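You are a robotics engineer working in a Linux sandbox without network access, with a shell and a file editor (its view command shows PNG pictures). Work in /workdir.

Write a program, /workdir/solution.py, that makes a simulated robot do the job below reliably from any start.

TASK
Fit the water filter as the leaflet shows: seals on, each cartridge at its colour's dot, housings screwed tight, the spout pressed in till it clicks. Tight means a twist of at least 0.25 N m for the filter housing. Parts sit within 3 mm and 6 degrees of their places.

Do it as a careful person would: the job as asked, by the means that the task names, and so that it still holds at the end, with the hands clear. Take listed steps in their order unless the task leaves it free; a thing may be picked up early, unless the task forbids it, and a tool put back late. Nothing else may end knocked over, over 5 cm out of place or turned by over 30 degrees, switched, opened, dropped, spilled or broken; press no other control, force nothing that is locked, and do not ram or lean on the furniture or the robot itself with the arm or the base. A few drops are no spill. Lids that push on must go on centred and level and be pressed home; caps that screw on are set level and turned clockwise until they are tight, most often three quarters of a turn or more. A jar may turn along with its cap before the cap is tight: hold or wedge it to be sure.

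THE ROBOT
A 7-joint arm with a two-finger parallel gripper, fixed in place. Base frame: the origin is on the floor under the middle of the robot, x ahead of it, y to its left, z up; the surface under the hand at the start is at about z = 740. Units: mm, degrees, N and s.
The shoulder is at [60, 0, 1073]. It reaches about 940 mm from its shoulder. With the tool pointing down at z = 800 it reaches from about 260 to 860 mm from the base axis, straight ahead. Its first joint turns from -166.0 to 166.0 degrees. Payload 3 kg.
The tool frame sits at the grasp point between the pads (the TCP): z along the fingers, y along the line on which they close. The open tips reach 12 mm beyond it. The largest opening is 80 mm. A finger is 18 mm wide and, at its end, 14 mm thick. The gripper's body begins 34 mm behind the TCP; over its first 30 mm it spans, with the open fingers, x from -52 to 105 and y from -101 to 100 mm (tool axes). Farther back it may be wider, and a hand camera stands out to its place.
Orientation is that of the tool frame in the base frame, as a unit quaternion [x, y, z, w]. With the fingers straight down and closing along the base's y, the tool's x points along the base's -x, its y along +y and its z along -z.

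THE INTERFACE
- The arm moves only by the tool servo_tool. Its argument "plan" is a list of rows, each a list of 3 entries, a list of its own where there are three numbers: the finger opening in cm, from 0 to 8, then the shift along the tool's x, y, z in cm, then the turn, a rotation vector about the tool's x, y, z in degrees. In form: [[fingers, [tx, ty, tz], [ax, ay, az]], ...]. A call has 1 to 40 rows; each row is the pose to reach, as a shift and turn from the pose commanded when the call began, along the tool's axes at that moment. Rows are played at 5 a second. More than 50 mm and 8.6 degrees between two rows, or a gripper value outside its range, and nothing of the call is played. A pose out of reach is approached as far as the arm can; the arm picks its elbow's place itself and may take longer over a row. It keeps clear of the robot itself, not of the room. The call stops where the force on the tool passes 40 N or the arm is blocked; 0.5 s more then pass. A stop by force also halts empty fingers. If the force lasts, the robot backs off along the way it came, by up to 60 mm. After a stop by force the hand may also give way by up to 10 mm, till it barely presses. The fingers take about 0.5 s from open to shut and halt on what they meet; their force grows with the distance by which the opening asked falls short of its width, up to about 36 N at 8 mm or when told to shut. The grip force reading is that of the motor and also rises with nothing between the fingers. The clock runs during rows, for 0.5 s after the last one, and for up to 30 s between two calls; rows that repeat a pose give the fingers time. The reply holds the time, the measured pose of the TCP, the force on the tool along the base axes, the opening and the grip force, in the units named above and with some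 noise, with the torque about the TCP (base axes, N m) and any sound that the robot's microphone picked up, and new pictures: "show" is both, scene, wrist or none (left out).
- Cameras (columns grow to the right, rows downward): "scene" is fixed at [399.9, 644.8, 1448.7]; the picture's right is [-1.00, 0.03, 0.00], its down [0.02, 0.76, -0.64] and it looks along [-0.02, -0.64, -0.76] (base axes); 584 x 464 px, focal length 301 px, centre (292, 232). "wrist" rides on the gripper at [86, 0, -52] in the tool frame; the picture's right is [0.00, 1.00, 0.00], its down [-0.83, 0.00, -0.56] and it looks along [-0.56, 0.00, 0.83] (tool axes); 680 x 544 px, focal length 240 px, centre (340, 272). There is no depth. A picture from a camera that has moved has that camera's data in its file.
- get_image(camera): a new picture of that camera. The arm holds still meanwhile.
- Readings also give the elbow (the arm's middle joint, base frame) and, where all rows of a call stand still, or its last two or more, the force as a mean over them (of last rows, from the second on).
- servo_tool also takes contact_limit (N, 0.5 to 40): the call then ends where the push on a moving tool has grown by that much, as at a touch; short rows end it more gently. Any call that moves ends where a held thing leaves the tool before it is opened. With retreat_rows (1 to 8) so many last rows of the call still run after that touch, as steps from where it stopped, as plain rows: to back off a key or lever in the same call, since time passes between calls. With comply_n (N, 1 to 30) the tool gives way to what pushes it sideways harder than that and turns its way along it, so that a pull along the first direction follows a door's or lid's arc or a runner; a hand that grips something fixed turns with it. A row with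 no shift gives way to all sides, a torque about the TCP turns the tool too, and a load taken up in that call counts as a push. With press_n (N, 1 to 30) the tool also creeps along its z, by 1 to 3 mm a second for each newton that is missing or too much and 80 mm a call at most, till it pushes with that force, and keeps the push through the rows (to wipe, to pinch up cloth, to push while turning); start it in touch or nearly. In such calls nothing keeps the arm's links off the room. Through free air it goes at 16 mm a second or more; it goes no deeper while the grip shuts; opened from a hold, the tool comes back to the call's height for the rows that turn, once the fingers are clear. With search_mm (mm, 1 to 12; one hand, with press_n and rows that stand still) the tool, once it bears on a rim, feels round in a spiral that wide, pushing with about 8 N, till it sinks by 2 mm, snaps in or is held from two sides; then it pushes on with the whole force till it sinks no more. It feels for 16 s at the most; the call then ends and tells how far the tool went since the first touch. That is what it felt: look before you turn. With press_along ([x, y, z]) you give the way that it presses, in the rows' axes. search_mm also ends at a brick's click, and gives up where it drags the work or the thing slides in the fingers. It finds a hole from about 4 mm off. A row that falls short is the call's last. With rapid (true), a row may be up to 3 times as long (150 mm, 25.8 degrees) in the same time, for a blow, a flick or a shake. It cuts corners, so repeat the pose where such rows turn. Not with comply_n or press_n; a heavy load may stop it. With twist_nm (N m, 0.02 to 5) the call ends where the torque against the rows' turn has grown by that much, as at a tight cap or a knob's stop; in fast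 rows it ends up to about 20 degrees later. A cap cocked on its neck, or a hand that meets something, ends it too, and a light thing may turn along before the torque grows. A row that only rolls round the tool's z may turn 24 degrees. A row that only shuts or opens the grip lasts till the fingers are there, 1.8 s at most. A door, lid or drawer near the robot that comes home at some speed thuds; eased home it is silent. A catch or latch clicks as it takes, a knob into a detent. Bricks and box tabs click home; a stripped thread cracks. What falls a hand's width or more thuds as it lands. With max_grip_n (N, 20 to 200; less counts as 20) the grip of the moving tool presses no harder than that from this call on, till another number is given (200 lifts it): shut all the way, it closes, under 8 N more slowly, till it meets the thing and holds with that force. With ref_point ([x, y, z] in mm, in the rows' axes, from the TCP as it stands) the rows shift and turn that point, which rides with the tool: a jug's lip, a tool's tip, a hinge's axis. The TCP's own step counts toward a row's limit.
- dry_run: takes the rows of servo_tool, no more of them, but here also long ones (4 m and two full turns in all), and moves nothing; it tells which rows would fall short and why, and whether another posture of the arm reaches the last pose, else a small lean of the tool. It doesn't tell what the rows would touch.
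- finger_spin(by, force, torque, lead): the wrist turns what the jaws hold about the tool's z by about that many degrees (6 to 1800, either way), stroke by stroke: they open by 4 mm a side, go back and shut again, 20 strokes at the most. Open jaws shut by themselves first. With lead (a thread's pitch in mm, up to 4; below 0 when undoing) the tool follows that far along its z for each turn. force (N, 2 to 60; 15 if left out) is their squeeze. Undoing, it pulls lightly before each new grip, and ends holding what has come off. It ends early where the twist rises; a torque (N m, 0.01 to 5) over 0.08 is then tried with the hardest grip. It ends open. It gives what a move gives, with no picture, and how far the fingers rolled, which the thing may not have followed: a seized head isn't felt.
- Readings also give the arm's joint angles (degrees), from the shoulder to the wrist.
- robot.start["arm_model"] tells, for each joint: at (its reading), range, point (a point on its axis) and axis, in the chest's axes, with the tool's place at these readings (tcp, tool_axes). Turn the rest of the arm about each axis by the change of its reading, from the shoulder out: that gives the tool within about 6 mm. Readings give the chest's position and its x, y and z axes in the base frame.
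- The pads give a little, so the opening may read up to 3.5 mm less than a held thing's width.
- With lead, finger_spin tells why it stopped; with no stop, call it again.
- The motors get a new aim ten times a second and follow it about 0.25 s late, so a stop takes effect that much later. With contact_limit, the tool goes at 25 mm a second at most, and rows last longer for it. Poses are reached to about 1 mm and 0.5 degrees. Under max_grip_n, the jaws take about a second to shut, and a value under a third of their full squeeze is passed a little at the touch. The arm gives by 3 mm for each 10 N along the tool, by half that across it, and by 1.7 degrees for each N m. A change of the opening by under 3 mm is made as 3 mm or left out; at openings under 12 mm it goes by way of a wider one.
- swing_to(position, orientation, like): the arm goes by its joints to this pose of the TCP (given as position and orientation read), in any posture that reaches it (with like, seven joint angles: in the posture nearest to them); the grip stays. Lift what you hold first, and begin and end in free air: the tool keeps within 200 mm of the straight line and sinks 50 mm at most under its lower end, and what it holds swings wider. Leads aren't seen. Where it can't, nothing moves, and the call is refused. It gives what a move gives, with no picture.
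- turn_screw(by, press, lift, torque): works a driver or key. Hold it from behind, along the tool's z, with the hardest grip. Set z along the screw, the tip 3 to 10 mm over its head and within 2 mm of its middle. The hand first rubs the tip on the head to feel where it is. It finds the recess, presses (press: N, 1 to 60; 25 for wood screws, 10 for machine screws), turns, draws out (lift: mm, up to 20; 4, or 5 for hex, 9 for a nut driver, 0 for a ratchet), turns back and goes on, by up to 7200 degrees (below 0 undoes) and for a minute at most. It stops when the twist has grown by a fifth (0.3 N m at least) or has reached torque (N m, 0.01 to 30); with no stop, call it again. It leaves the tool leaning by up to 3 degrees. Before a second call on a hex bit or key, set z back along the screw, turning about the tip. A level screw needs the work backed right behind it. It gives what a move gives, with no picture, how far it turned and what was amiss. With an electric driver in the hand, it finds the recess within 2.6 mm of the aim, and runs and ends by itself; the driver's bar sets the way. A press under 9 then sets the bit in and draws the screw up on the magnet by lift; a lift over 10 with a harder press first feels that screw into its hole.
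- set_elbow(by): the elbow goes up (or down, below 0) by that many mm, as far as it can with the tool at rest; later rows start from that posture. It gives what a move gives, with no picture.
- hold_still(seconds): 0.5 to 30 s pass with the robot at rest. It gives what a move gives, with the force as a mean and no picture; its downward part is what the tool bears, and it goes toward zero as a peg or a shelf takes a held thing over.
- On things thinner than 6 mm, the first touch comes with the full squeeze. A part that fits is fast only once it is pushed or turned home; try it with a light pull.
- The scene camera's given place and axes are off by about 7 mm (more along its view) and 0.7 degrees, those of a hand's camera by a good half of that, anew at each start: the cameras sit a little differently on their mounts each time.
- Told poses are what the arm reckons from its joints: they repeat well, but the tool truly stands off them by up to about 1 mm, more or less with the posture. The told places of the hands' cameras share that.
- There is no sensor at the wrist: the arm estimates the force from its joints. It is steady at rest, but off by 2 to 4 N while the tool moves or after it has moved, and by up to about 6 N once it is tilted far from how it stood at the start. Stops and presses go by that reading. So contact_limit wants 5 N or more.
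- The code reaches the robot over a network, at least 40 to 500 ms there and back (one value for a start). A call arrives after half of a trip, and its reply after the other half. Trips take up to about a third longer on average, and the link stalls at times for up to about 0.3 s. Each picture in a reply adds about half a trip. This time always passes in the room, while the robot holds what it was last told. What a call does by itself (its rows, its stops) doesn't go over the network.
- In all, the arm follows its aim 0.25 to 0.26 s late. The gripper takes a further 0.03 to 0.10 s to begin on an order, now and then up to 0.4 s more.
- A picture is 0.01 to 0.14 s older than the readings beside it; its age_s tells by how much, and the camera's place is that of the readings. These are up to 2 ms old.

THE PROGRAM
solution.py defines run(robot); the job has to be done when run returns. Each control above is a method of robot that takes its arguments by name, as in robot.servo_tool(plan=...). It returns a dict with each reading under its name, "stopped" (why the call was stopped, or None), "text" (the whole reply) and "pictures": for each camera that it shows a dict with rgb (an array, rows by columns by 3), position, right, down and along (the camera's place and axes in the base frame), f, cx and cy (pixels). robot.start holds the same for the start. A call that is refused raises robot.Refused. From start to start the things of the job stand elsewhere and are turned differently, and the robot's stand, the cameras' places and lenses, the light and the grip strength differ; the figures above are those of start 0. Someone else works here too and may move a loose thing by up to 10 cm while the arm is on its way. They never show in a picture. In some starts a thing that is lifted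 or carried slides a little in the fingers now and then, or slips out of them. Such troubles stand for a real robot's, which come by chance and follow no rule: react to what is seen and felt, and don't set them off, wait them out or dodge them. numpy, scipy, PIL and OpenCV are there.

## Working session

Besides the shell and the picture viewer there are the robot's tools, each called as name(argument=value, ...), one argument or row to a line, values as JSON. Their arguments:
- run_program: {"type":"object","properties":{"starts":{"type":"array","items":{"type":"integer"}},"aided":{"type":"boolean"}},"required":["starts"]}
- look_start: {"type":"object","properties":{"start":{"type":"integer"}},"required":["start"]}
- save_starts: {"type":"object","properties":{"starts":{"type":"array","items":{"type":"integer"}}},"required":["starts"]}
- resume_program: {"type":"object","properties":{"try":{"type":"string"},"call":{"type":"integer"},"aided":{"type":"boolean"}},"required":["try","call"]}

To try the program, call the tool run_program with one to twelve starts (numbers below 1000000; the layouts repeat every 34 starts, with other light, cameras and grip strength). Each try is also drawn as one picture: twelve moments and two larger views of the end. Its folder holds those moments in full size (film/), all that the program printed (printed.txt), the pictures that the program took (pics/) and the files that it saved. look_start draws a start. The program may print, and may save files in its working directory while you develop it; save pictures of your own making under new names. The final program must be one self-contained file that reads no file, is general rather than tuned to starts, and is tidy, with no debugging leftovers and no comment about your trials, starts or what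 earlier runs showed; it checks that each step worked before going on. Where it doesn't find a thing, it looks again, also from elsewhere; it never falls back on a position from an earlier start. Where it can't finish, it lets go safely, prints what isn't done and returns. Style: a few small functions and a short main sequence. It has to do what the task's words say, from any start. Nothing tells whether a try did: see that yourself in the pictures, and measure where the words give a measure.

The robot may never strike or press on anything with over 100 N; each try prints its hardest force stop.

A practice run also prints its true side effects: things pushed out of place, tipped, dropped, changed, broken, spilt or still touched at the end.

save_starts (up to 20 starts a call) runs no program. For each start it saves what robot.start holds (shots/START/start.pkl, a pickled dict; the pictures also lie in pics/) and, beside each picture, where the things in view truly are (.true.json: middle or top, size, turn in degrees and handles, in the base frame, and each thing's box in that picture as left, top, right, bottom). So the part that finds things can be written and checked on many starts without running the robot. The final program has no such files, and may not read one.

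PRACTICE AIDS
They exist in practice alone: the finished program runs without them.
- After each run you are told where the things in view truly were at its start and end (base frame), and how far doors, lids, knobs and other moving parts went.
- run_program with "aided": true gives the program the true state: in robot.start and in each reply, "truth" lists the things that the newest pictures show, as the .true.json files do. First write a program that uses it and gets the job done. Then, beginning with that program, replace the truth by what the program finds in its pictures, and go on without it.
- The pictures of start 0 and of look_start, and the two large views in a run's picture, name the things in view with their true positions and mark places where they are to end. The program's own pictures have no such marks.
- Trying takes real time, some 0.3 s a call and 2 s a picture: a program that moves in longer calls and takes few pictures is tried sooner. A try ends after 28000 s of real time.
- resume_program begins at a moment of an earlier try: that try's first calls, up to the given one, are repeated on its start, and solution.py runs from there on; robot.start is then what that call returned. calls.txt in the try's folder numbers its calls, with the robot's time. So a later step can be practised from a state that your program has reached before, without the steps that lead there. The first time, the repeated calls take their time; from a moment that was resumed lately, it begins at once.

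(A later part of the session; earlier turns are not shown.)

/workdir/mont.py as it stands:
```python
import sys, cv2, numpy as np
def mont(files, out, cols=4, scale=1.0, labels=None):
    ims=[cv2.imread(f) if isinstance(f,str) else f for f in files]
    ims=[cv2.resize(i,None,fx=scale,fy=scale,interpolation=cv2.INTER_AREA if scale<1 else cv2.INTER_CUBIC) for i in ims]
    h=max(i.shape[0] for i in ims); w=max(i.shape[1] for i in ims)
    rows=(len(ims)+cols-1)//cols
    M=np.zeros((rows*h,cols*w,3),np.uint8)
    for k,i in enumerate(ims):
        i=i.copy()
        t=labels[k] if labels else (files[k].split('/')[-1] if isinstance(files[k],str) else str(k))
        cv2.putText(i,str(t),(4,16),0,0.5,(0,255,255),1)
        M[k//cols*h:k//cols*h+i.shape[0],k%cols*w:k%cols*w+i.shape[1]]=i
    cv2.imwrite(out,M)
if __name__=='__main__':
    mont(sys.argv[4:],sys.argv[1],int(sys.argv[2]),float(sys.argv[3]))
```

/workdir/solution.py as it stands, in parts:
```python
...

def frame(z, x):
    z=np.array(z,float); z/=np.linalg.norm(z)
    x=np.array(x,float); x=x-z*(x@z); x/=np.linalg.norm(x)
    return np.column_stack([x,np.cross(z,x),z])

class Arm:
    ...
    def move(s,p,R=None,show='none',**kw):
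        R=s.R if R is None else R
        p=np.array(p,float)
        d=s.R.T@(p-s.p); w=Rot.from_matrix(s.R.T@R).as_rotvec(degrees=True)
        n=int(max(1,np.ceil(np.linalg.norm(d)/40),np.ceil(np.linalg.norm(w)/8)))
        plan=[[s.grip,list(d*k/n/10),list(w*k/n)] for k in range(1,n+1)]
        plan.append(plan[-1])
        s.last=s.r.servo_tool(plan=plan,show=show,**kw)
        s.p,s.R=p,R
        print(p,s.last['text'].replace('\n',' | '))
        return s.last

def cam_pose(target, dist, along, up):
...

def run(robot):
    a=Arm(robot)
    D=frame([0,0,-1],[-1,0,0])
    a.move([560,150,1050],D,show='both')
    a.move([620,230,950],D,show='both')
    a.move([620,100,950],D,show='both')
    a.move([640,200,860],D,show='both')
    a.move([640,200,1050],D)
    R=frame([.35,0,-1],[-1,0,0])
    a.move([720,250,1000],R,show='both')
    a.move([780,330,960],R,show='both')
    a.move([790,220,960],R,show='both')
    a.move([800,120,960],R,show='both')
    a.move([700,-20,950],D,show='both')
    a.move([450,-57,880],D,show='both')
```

View /workdir/v/a.png

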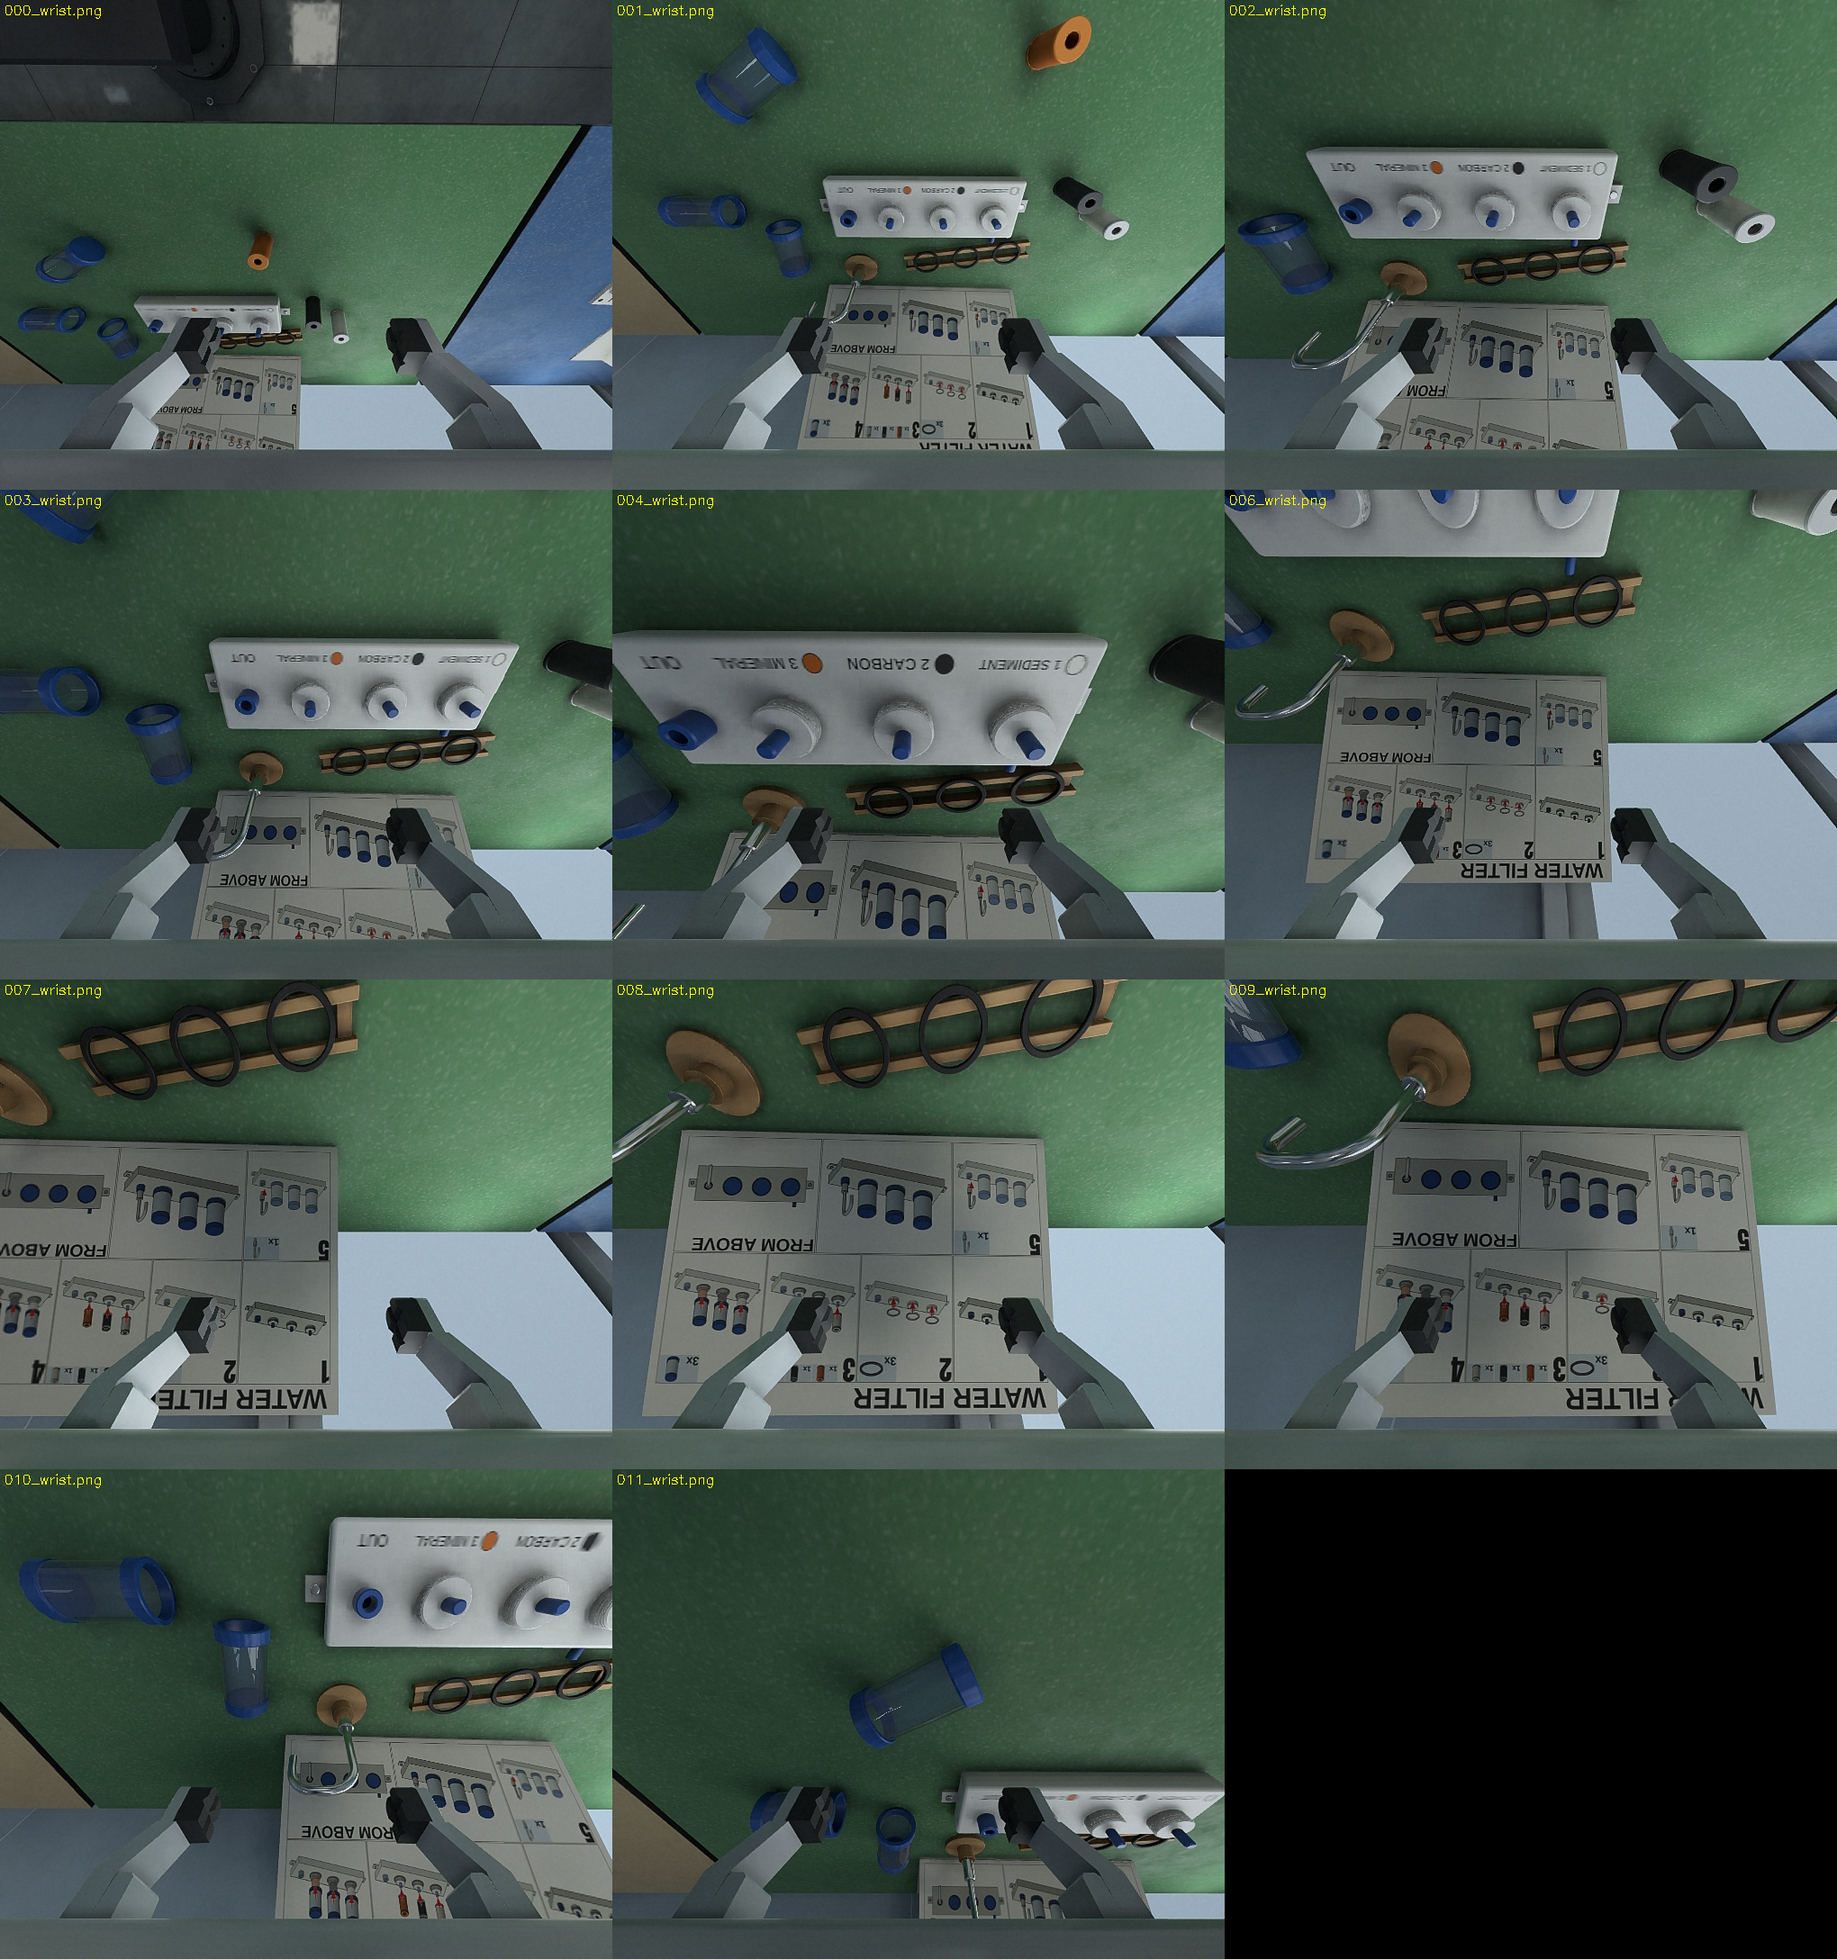

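```bash
cd /workdir; python3 -c "
import cv2
i=cv2.imread('runs/004_start0/pics/009_wrist.png')[140:500,130:630]
i=cv2.rotate(i,cv2.ROTATE_180)
i=cv2.convertScaleAbs(i,alpha=1.8)
cv2.imwrite('v/a.png',cv2.resize(i,None,fx=3.2,fy=3.2,interpolation=cv2.INTER_CUBIC))
i=cv2.imread('runs/004_start0/pics/004_wrist.png')[140:400,0:680]
i=cv2.rotate(i,cv2.ROTATE_180)
cv2.imwrite('v/b.png',cv2.resize(i,None,fx=2.5,fy=2.5,interpolation=cv2.INTER_CUBIC))
"
```

```text
(no output)
```

View /workdir/v/a.png

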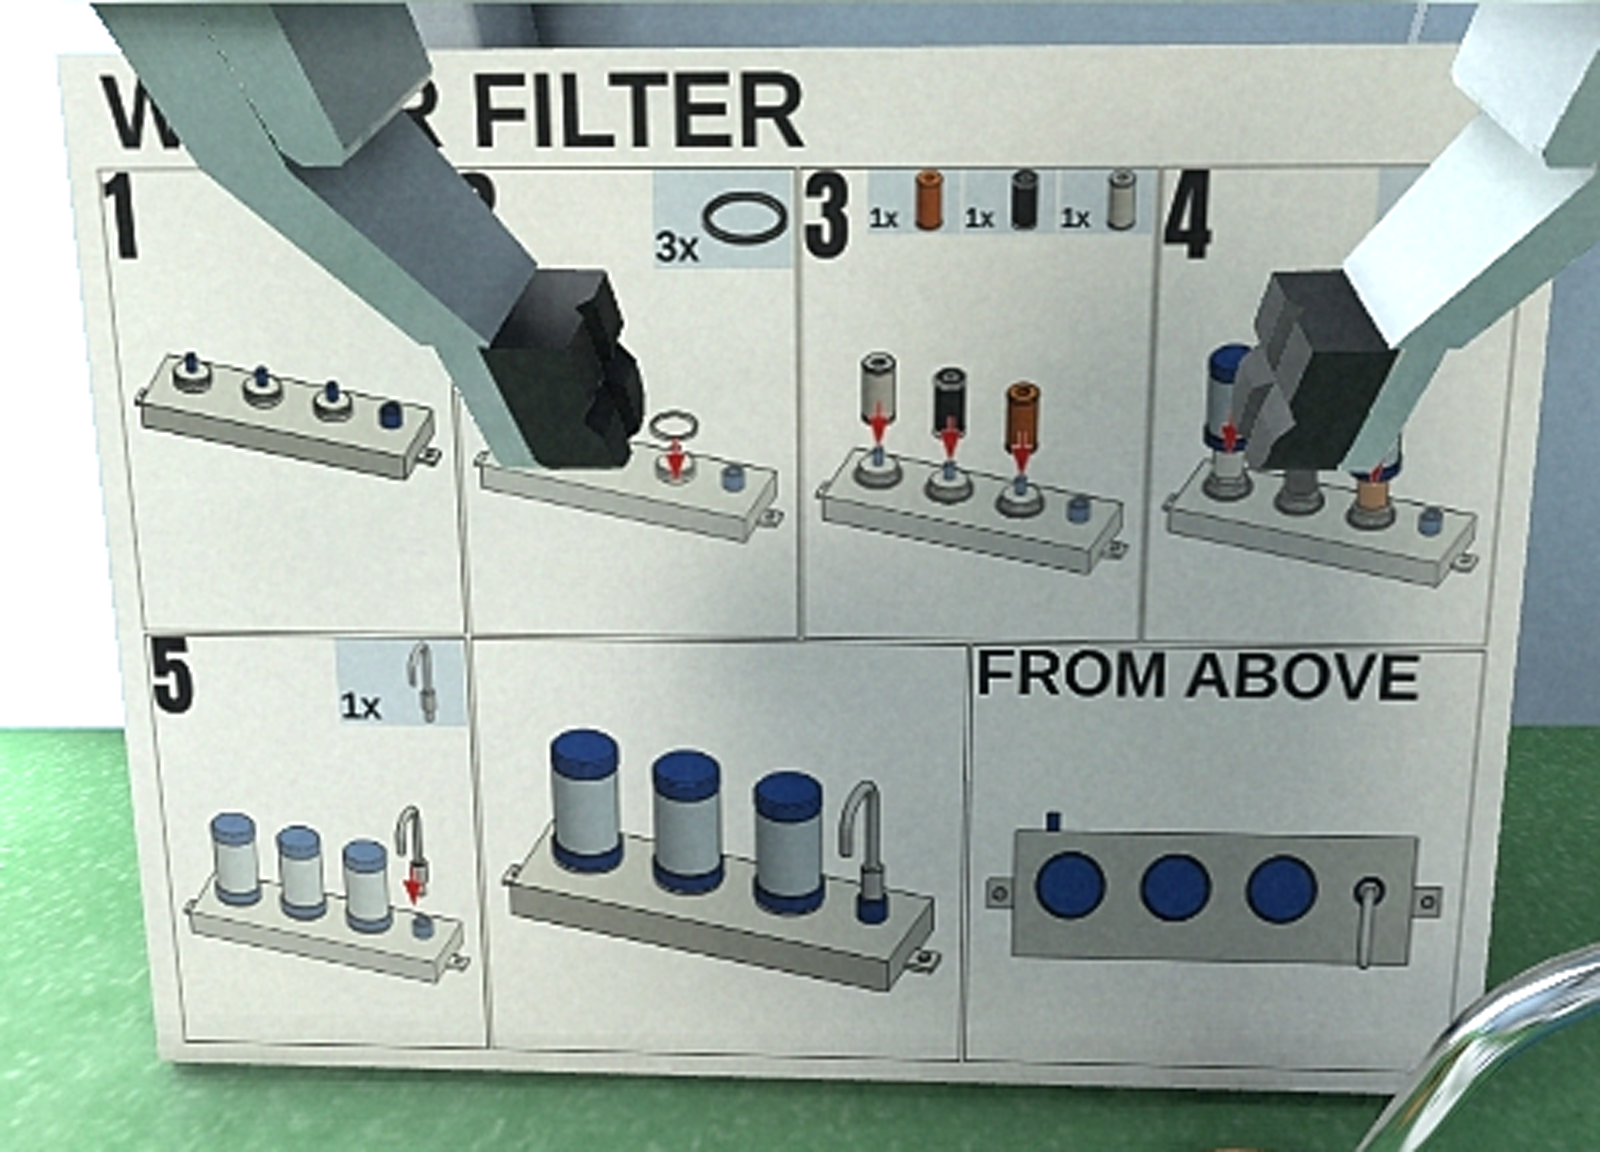

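View /workdir/v/b.png

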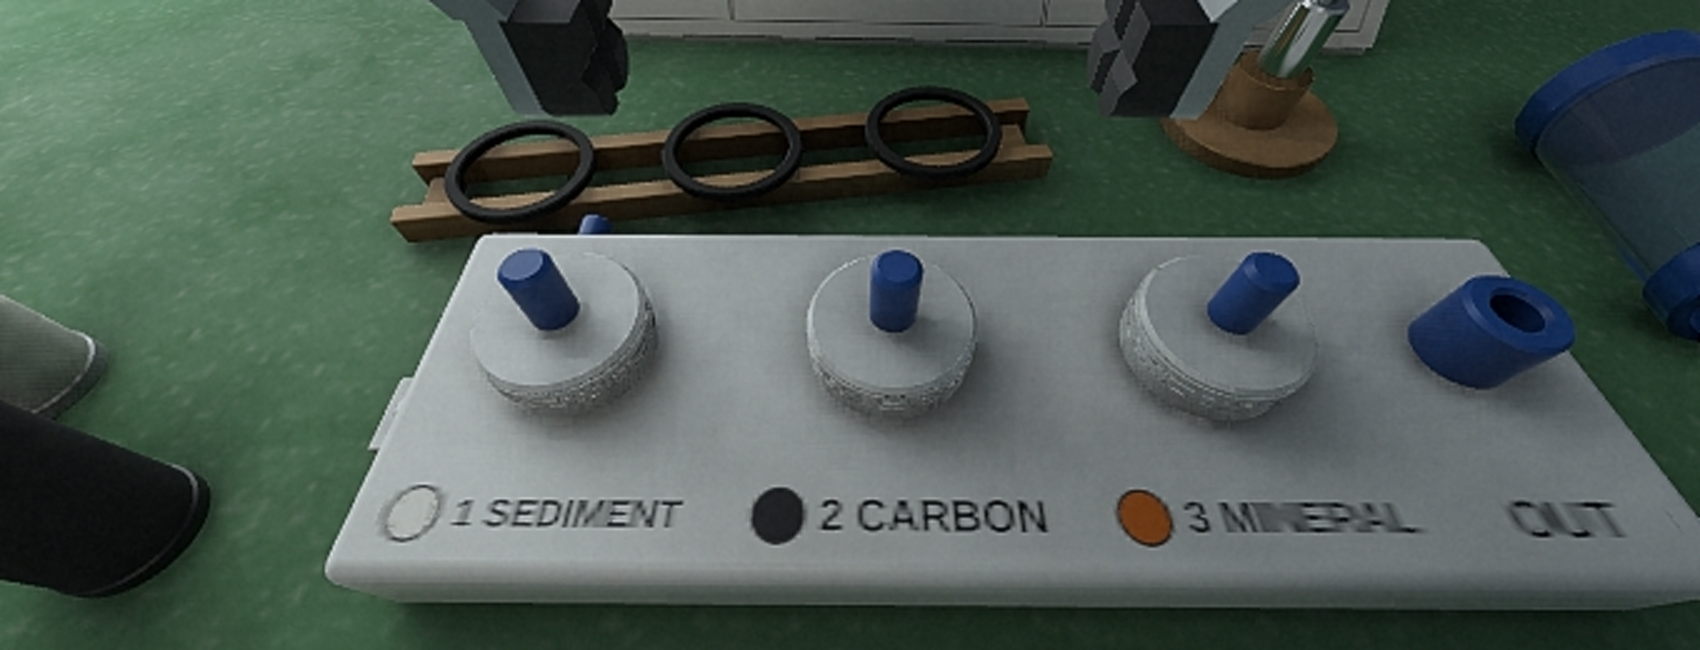

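```bash
cd /workdir; python3 - <<'E'
s=open('solution.py').read()
s=s[:s.index('def run(')]
s=s.replace("print(p,s.last['text'].replace('\\n',' | '))","print(np.round(p,1),{k:s.last[k] for k in ('t','position','orientation','force','width','joint angles','stopped')}); LOG.append((p,R,s.last))")
s=s.replace("def frame(","import pickle\nLOG=[]\ndef frame(",1)
s+='''
def down(yaw):
    return Rot.from_euler('z',yaw,degrees=True).as_matrix()@frame([0,0,-1],[-1,0,0])
def run(robot):
    a=Arm(robot)
    a.move([600,200,1000],down(0),show='wrist')
    for yaw in (0,45,90,135,180,135,90,0,-45,-90):
        R=down(yaw)
        a.move(np.array([640,210,920])+R@[-20,0,0],R,show='wrist')
    a.move([640,210,920],down(0))
    for y in (290,210,130,70):
        a.move([640,y,830],down(0),show='wrist')
    a.move([640,130,920],down(0))
    # low views of the head
    for t,al in (([640,130,785],[1,0,-.8]),([640,210,785],[1,0,-.6])):
        p,R=cam_pose(t,170,al,[1,0,1]); print(robot.dry_run(plan=[[8,list(a.R.T@(p-a.p)/10),list(Rot.from_matrix(a.R.T@R).as_rotvec(degrees=True))]])['text'])
        a.move(p,R,show='wrist')
    a.move([500,210,950],down(0))
    for g in (6,4,2,0.5,0):
        a.grip=g
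        a.move([500,210,950],down(0)); a.move([500,210,950],down(0),show='wrist')
    a.grip=8
    a.move([423,302,860],down(0),show='wrist')
    a.move([423,302,950],down(0))
    a.move([690,-10,950],down(0),show='wrist')
    a.move([720,0,930],down(0),show='wrist')
    a.move([740,20,950],down(60),show='wrist')
    a.move([740,20,950],down(-50),show='wrist')
    a.move([650,-150,950],down(0),show='wrist')
    a.move([633,-200,850],down(0),show='wrist')
    a.move([633,-190,850],down(-90),show='wrist')
    a.move([633,-220,850],down(90),show='wrist')
    pickle.dump(LOG,open('log.pkl','wb'))
'''
open('solution.py','w').write(s)
E
```

```text
(no output)
```

run_program(
  starts=[0],
  aided=true,
)

```text
start 0: the program ran to its end; ended at 74 s after 42 calls; force stops 0; side effects: none; picture: runs/005_start0/film.png
truly, at the start (base frame, mm): black seal middle [727.0, 327.0, 754.0], turned -81.0 degrees; white cartridge middle [641.0, 460.0, 775.0], turned 84.0 degrees; black seal middle [739.0, 247.0, 754.0], turned -81.0 degrees; black cartridge middle [596.0, 398.0, 775.0], turned 103.0 degrees; black seal middle [751.0, 168.0, 754.0], turned -81.0 degrees; orange cartridge middle [423.0, 302.0, 775.0], turned -91.0 degrees; filter housing middle [455.0, -57.0, 767.0], turned 119.0 degrees; filter housing middle [633.0, -210.0, 767.0], turned -90.0 degrees; filter housing middle [710.0, -90.0, 767.0], turned -6.0 degrees; spout middle [774.0, 0.0, 818.0], turned 1.0 degrees
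truly, at the end (base frame, mm): black seal middle [727.0, 327.0, 754.0], turned -81.0 degrees; white cartridge middle [641.0, 460.0, 775.0], turned 84.0 degrees; black seal middle [739.0, 247.0, 754.0], turned -81.0 degrees; black cartridge middle [596.0, 398.0, 775.0], turned 103.0 degrees; black seal middle [751.0, 168.0, 754.0], turned -81.0 degrees; orange cartridge middle [423.0, 302.0, 775.0], turned -91.0 degrees; filter housing middle [455.0, -57.0, 767.0], turned 119.0 degrees; filter housing middle [633.0, -210.0, 767.0], turned -90.0 degrees; filter housing middle [710.0, -90.0, 767.0], turned -6.0 degrees; spout middle [774.0, 0.0, 818.0], turned 1.0 degrees; spout stand middle [773.0, 29.0, 754.0], turned -89.0 degrees
'position': [500.1, 208.8, 949.9], 'orientation': [0.002, 1.0, 0.002, 0.002], 'force': [1.4, 2.0, -0.3], 'width': 0.0, 'joint angles': [59.1, -0.1, -33.7, 138.6, 0.0, 41.2, 25.6], 'stopped': None}
[423. 302. 860.] {'t': 50.3, 'position': [422.9, 301.0, 859.4], 'orientation': [0.003, 1.0, 0.0, 0.0], 'force': [2.0, -1.3, 0.2], 'width': 79.9, 'joint angles': [68.9, 11.1, -27.7, 142.9, 11.2, 27.6, 31.9], 'stopped': None}
[423. 302. 950.] {'t': 51.7, 'position': [423.0, 300.7, 950.4], 'orientation': [0.003, 1.0, 0.001, 0.0], 'force': [2.3, 0.7, -0.9], 'width': 79.9, 'joint angles': [69.3, -2.9, -29.8, 141.4, -2.1, 41.1, 41.5], 'stopped': None}
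[690. -10. 950.] {'t': 54.7, 'position': [689.1, -11.1, 949.2], 'orientation': [0.003, 1.0, 0.001, -0.001], 'force': [1.7, -1.7, -0.3], 'width': 79.9, 'joint angles': [34.9, 27.2, -39.6, 107.2, 21.5, 53.3, -14.5], 'stopped': None}
[720.   0. 930.] {'t': 55.8, 'position': [720.0, -0.8, 929.3], 'orientation': [0.003, 1.0, 0.001, -0.001], 'force': [0.6, -0.7, -0.7], 'width': 79.9, 'joint angles': [31.7, 33.8, -36.7, 99.9, 24.2, 54.5, -14.5], 'stopped': None}
[740.  20. 950.] {'t': 58.2, 'position': [740.4, 18.7, 949.7], 'orientation': [-0.502, 0.865, 0.003, -0.001], 'force': [1.2, 0.7, 0.0], 'width': 79.9, 'joint angles': [23.4, 32.8, -26.2, 93.8, 16.8, 57.4, -68.5], 'stopped': None}
[740.  20. 950.] {'t': 61.8, 'position': [739.9, 19.3, 949.4], 'orientation': [0.424, 0.906, 0.0, -0.001], 'force': [1.3, 1.1, -0.4], 'width': 79.9, 'joint angles': [38.1, 39.0, -45.1, 93.2, 30.8, 60.9, 34.1], 'stopped': None}
[ 650. -150.  950.] {'t': 64.0, 'position': [649.6, -150.7, 949.4], 'orientation': [0.0, 1.0, 0.002, 0.002], 'force': [1.7, -0.1, 0.8], 'width': 79.9, 'joint angles': [25.8, 24.3, -43.2, 112.4, 21.5, 51.2, -28.5], 'stopped': None}
[ 633. -200.  850.] {'t': 65.4, 'position': [632.6, -200.8, 848.8], 'orientation': [0.001, 1.0, 0.001, 0.0], 'force': [2.3, -1.0, 0.4], 'width': 79.9, 'joint angles': [16.7, 35.1, -37.4, 113.3, 31.6, 42.1, -39.7], 'stopped': None}
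[ 633. -190.  850.] {'t': 68.6, 'position': [632.4, -191.3, 849.4], 'orientation': [0.708, 0.707, 0.001, 0.002], 'force': [1.8, -1.4, 0.5], 'width': 79.9, 'joint angles': [30.6, 42.7, -52.0, 112.8, 46.2, 47.8, 42.5], 'stopped': None}
[ 633. -220.  850.] {'t': 74.0, 'position': [632.2, -221.2, 849.0], 'orientation': [-0.706, 0.708, -0.001, -0.001], 'force': [1.7, -1.2, -1.3], 'width': 79.9, 'joint angles': [-0.5, 31.0, -21.2, 112.9, 17.0, 39.1, -122.1], 'stopped': None}
```

```bash
cd /workdir; ls runs/005_start0/pics/*.png | xargs -n1 basename | tr '\n' ' '; grep -v "^\[" runs/005_start0/printed.txt; P=runs/005_start0/pics; python3 mont.py v/a.png 3 0.9 $P/0{04,06,13,15,16,19,20,25,29,31,33,37}_wrist.png
```

```text
000_scene.png 000_wrist.png 001_wrist.png 002_wrist.png 003_wrist.png 005_wrist.png 006_wrist.png 007_wrist.png 009_wrist.png 010_wrist.png 011_wrist.png 013_wrist.png 014_wrist.png 017_wrist.png 018_wrist.png 019_wrist.png 020_wrist.png 024_wrist.png 026_wrist.png 030_wrist.png 032_wrist.png 035_wrist.png 037_wrist.png 039_wrist.png 041_wrist.png 043_wrist.png 045_wrist.png 046_wrist.png 047_wrist.png 049_wrist.png 050_wrist.png 051_wrist.png 053_wrist.png every row is in reach
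every row is in reach[ WARN:0@0.008] global loadsave.cpp:275 findDecoder imread_('runs/005_start0/pics/004_wrist.png'): can't open/read file: check file path/integrity
[ WARN:0@0.031] global loadsave.cpp:275 findDecoder imread_('runs/005_start0/pics/015_wrist.png'): can't open/read file: check file path/integrity
[ WARN:0@0.031] global loadsave.cpp:275 findDecoder imread_('runs/005_start0/pics/016_wrist.png'): can't open/read file: check file path/integrity
[ WARN:0@0.054] global loadsave.cpp:275 findDecoder imread_('runs/005_start0/pics/025_wrist.png'): can't open/read file: check file path/integrity
[ WARN:0@0.054] global loadsave.cpp:275 findDecoder imread_('runs/005_start0/pics/029_wrist.png'): can't open/read file: check file path/integrity
[ WARN:0@0.054] global loadsave.cpp:275 findDecoder imread_('runs/005_start0/pics/031_wrist.png'): can't open/read file: check file path/integrity
[ WARN:0@0.054] global loadsave.cpp:275 findDecoder imread_('runs/005_start0/pics/033_wrist.png'): can't open/read file: check file path/integrity
Traceback (most recent call last):
  File "/workdir/mont.py", line 15, in <module>
    mont(sys.argv[4:],sys.argv[1],int(sys.argv[2]),float(sys.argv[3]))
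    ~~~~^^^^^^^^^^^^^^^^^^^^^^^^^^^^^^^^^^^^^^^^^^^^^^^^^^^^^^^^^^^^^^
  File "/workdir/mont.py", line 4, in mont
    ims=[cv2.resize(i,None,fx=scale,fy=scale,interpolation=cv2.INTER_AREA if scale<1 else cv2.INTER_CUBIC) for i in ims]
         ~~~~~~~~~~^^^^^^^^^^^^^^^^^^^^^^^^^^^^^^^^^^^^^^^^^^^^^^^^^^^^^^^^^^^^^^^^^^^^^^^^^^^^^^^^^^^^^^^
cv2.error: OpenCV(4.12.0) /io/opencv/modules/imgproc/src/resize.cpp:4208: error: (-215:Assertion failed) !ssize.empty() in function 'resize'
```

```bash
cd /workdir; P=runs/005_start0/pics; python3 mont.py v/a.png 3 0.9 $P/0{06,18,24,26,35,41,43,46,47,50,51,53}_wrist.png
```

```text
(no output)
```

View /workdir/v/a.png

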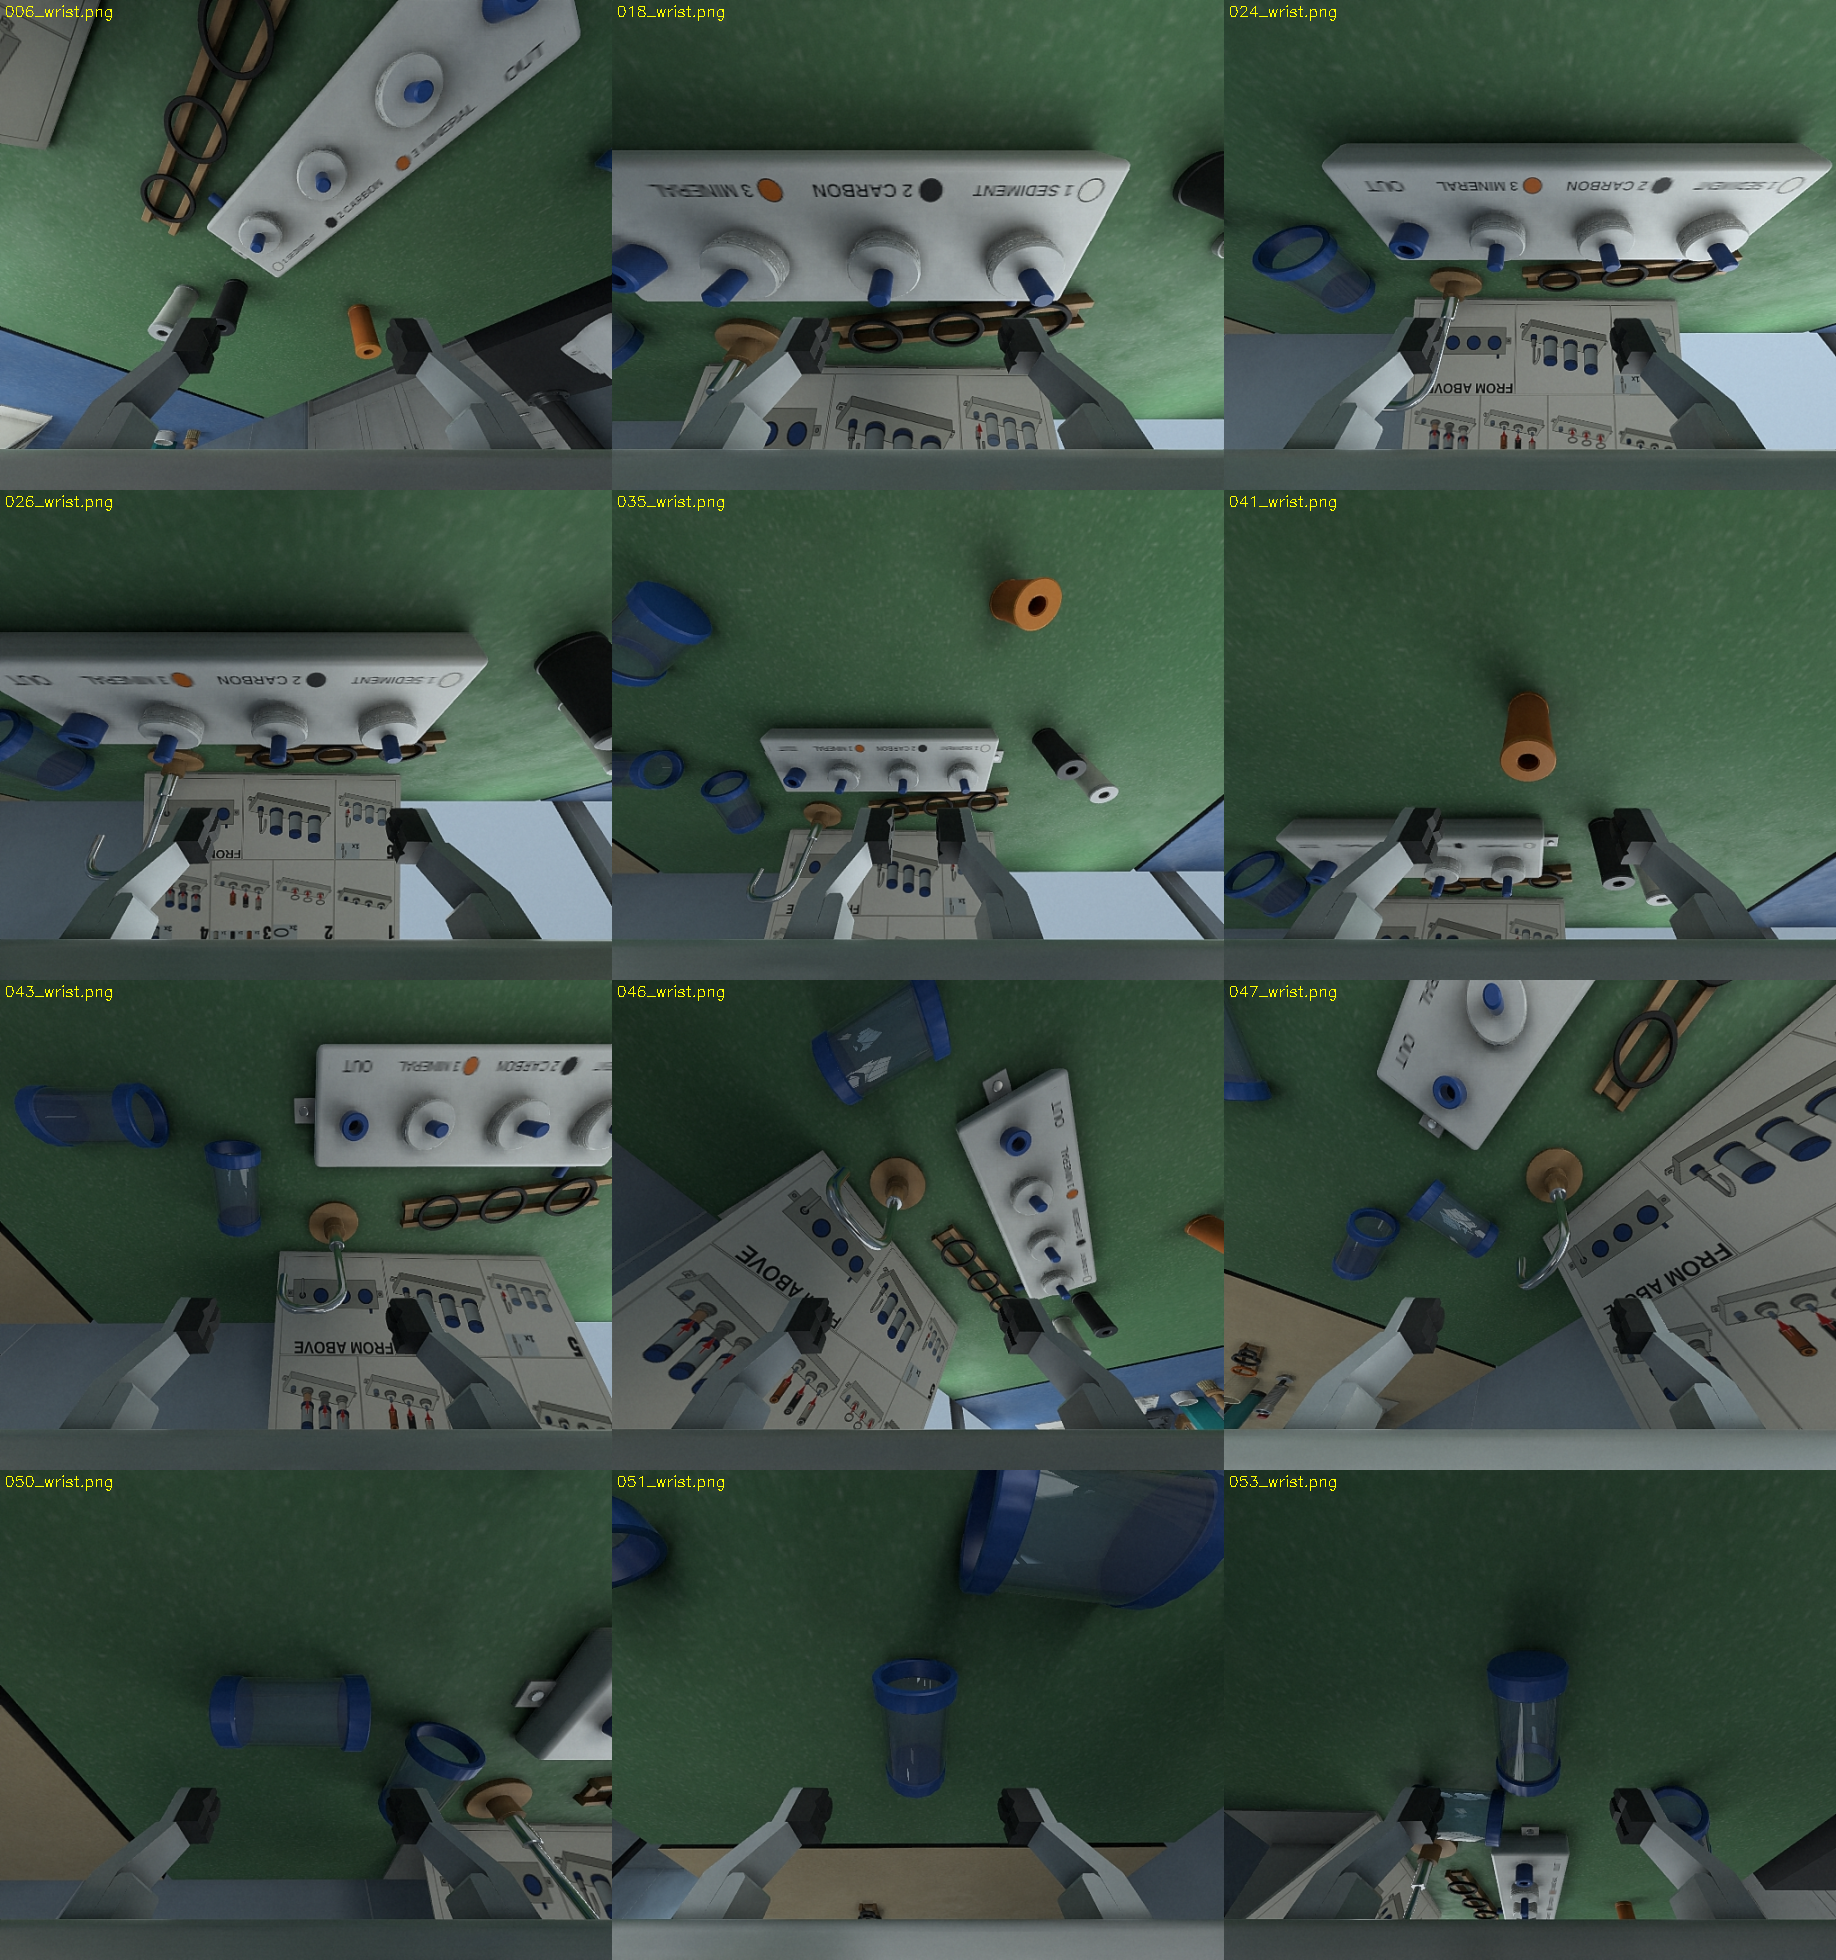

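```bash
cd /workdir; cat > dev.py <<'E'
import json, glob, cv2, numpy as np
from scipy.spatial.transform import Rotation as Rot
from scipy.optimize import least_squares
def load(path):
    d=json.load(open(path.replace('.png','.json')))
    d['rgb']=cv2.imread(path)[:,:,::-1].copy()
    d['name']=path.split('/')[-1]
    return d
def pose(d,m=np.zeros(6)):
    R=Rot.from_matrix(np.column_stack([d['right'],d['down'],d['along']])).as_matrix()
    return np.array(d['position'])+R@m[:3], R@Rot.from_rotvec(m[3:6],degrees=True).as_matrix()
def proj(d,P,m=np.zeros(6)):
    c,R=pose(d,m); q=(np.asarray(P,float)-c)@R
    return q[...,:2]/q[...,2:]*d['f']+[d['cx'],d['cy']]
def ray(d,uv,m=np.zeros(6)):
    c,R=pose(d,m); uv=np.asarray(uv,float)
    q=np.concatenate([(uv-[d['cx'],d['cy']])/d['f'],np.ones(uv.shape[:-1]+(1,))],-1)@R.T
    return c,q/np.linalg.norm(q,axis=-1,keepdims=True)
def hit(d,uv,z,m=np.zeros(6)):
    c,q=ray(d,uv,m); return c+q*((z-c[2])/q[...,2:])
def tri(obs,m=np.zeros(6)):
    A=np.zeros((3,3));b=np.zeros(3)
    for d,uv in obs:
        c,q=ray(d,uv,m); M=np.eye(3)-np.outer(q,q); A+=M; b+=M@c
    return np.linalg.solve(A,b)
def crop(d,box,s=4,gain=1.0,grid=10):
    x0,y0,x1,y1=box
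    im=d['rgb'][y0:y1,x0:x1,::-1] if isinstance(d,dict) else d[y0:y1,x0:x1]
    im=cv2.resize(cv2.convertScaleAbs(im,alpha=gain),None,fx=s,fy=s,interpolation=cv2.INTER_CUBIC)
    return im
E
cat > ba.py <<'E'
from dev import *
V=[load(f) for f in sorted(glob.glob('runs/005_start0/pics/*wrist.png'))]
V=[v for v in V if v['name'][:3] not in ('030','032','035','037','039')]
s=cv2.SIFT_create(contrastThreshold=0.015)
mask=np.zeros((544,680),np.uint8); mask[:345]=255; mask[345:490,255:420]=255
F=[]
for v in V:
    g=cv2.cvtColor(v['rgb'],cv2.COLOR_RGB2GRAY)
    g=cv2.resize(g,None,fx=2,fy=2,interpolation=cv2.INTER_CUBIC)
    k,d=s.detectAndCompute(g,cv2.resize(mask,None,fx=2,fy=2))
    F.append(((np.array([p.pt for p in k])-0.25+.5)/2,d))
M=[]
bf=cv2.BFMatcher()
def epi(a,b,ua,ub,m):
    ca,qa=ray(a,ua,m);cb,qb=ray(b,ub,m)
    t=(cb-ca)/np.linalg.norm(cb-ca)
    n=np.cross(t,qa); e=np.sum(n*qb,1)
    return 240*e/np.sqrt(np.sum(n**2,1)+np.sum(np.cross(t,qb)**2,1))
for i in range(len(V)):
  for j in range(i+1,len(V)):
    if np.linalg.norm(np.subtract(V[i]['position'],V[j]['position']))<20: continue
    mm=[a for a,b in bf.knnMatch(F[i][1],F[j][1],k=2) if a.distance<.7*b.distance]
    if len(mm)<10: continue
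    ua=F[i][0][[a.queryIdx for a in mm]];ub=F[j][0][[a.trainIdx for a in mm]]
    ok=abs(epi(V[i],V[j],ua,ub,np.zeros(6)))<10
    if ok.sum()>10: M.append((i,j,ua[ok][:80],ub[ok][:80]))
print(len(M),sum(len(m[2]) for m in M))
def res(x):
    for v in V: v['f']=239.8+x[6]
    return np.concatenate([epi(V[i],V[j],a,b,x[:6]) for i,j,a,b in M])
print(np.median(abs(res(np.zeros(7)))))
r=least_squares(res,np.zeros(7),loss='cauchy',f_scale=.4)
print(r.x.round(2),np.median(abs(r.fun)))
r=least_squares(lambda x:res(np.r_[x,0]),np.zeros(6),loss='cauchy',f_scale=.4)
print(r.x.round(2),np.median(abs(r.fun)), np.sqrt(np.diag(np.linalg.inv(r.jac.T@r.jac)))*.3)
E
python3 ba.py
python3 - <<'E'
import sys; sys.path.insert(0,'/workdir')
from dev import *
from mont import mont
mont([crop(load(f'/workdir/shots/{i}/pics/000_wrist.png'),(150,340,530,544),1.2,1.3) for i in range(12)],'/workdir/v/a.png',4)
E
```

```text
220 8632
0.8929044189009662
[ 0.58 -3.34  0.33 -0.11  0.21 -0.22  0.46] 0.2992721075806095
[ 0.57 -3.23  0.64 -0.1   0.21 -0.22] 0.29875686055287326 [0.03203042 0.09153601 0.11746611 0.00813073 0.00726265 0.00605117]
```

View /workdir/v/a.png

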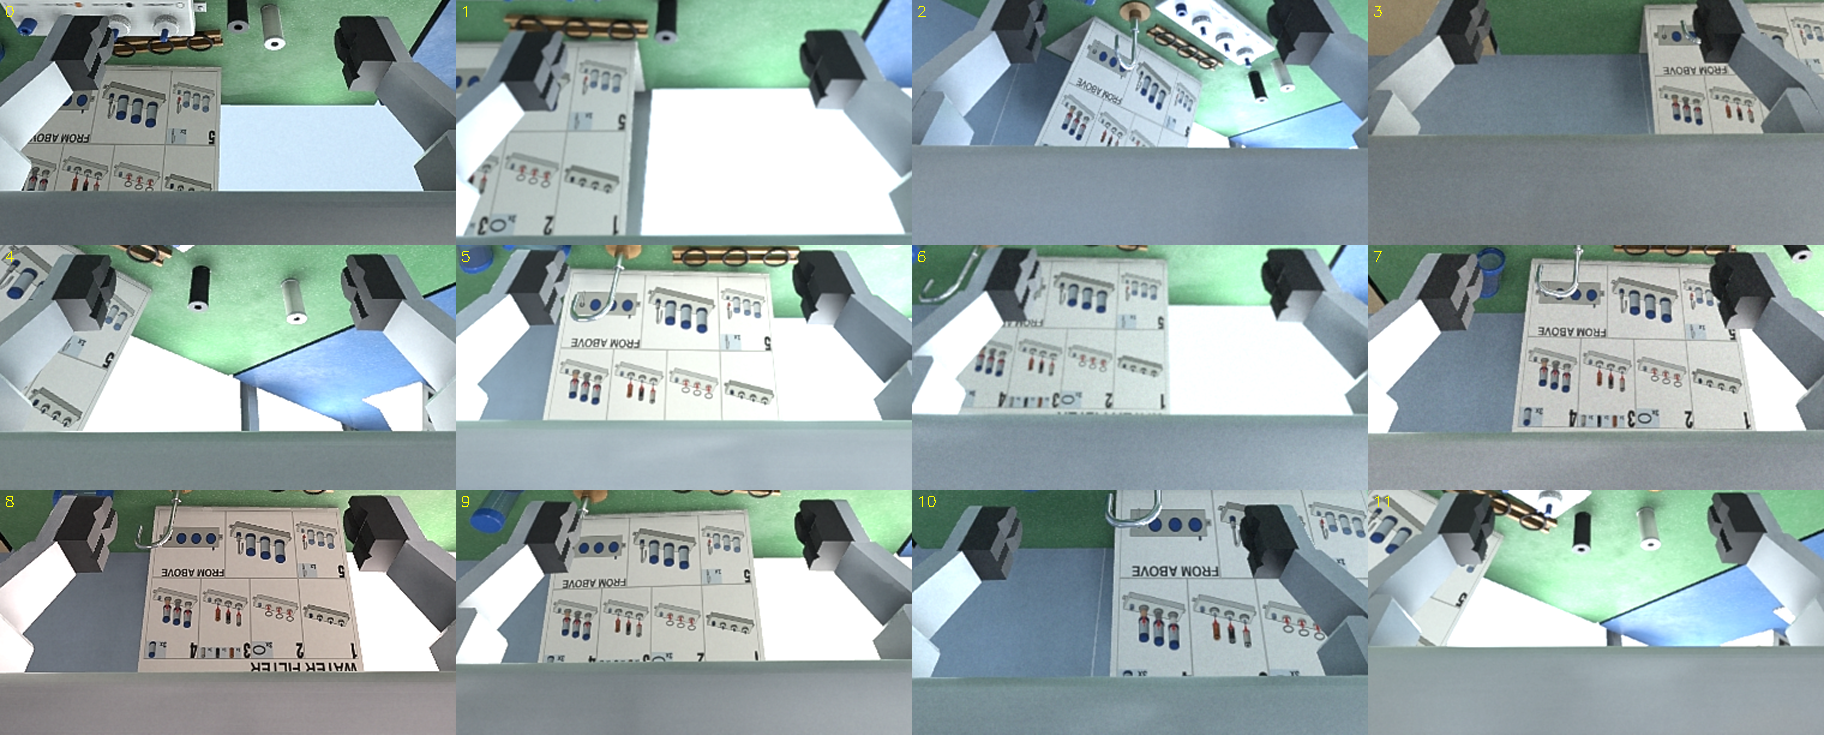

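```bash
cd /workdir; cat >> dev.py <<'E'
def gridcrop(d,box,s=5,gain=1.2,step=20):
    x0,y0,x1,y1=box
    im=crop(d,box,s,gain)
    for x in range((x0//step+1)*step,x1,step):
        X=int((x-x0+.5)*s); cv2.line(im,(X,0),(X,12),(0,255,255),1); cv2.putText(im,str(x),(X-12,26),0,.45,(0,255,255),1)
    for y in range((y0//step+1)*step,y1,step):
        Y=int((y-y0+.5)*s); cv2.line(im,(0,Y),(12,Y),(0,255,255),1); cv2.putText(im,str(y),(14,Y+4),0,.45,(0,255,255),1)
    return im
E
python3 - <<'E'
from dev import *
from mont import mont
L=lambda n:load(f'runs/005_start0/pics/{n:03d}_wrist.png')
mont([gridcrop(L(20),(230,160,450,360),4,1.4),gridcrop(L(26),(200,170,420,370),4,1.4),gridcrop(L(43),(300,50,520,250),4,1.4),gridcrop(L(35),(230,320,450,520),4,2)],'v/a.png',2,labels=['']*4)
E
```

```text
(no output)
```

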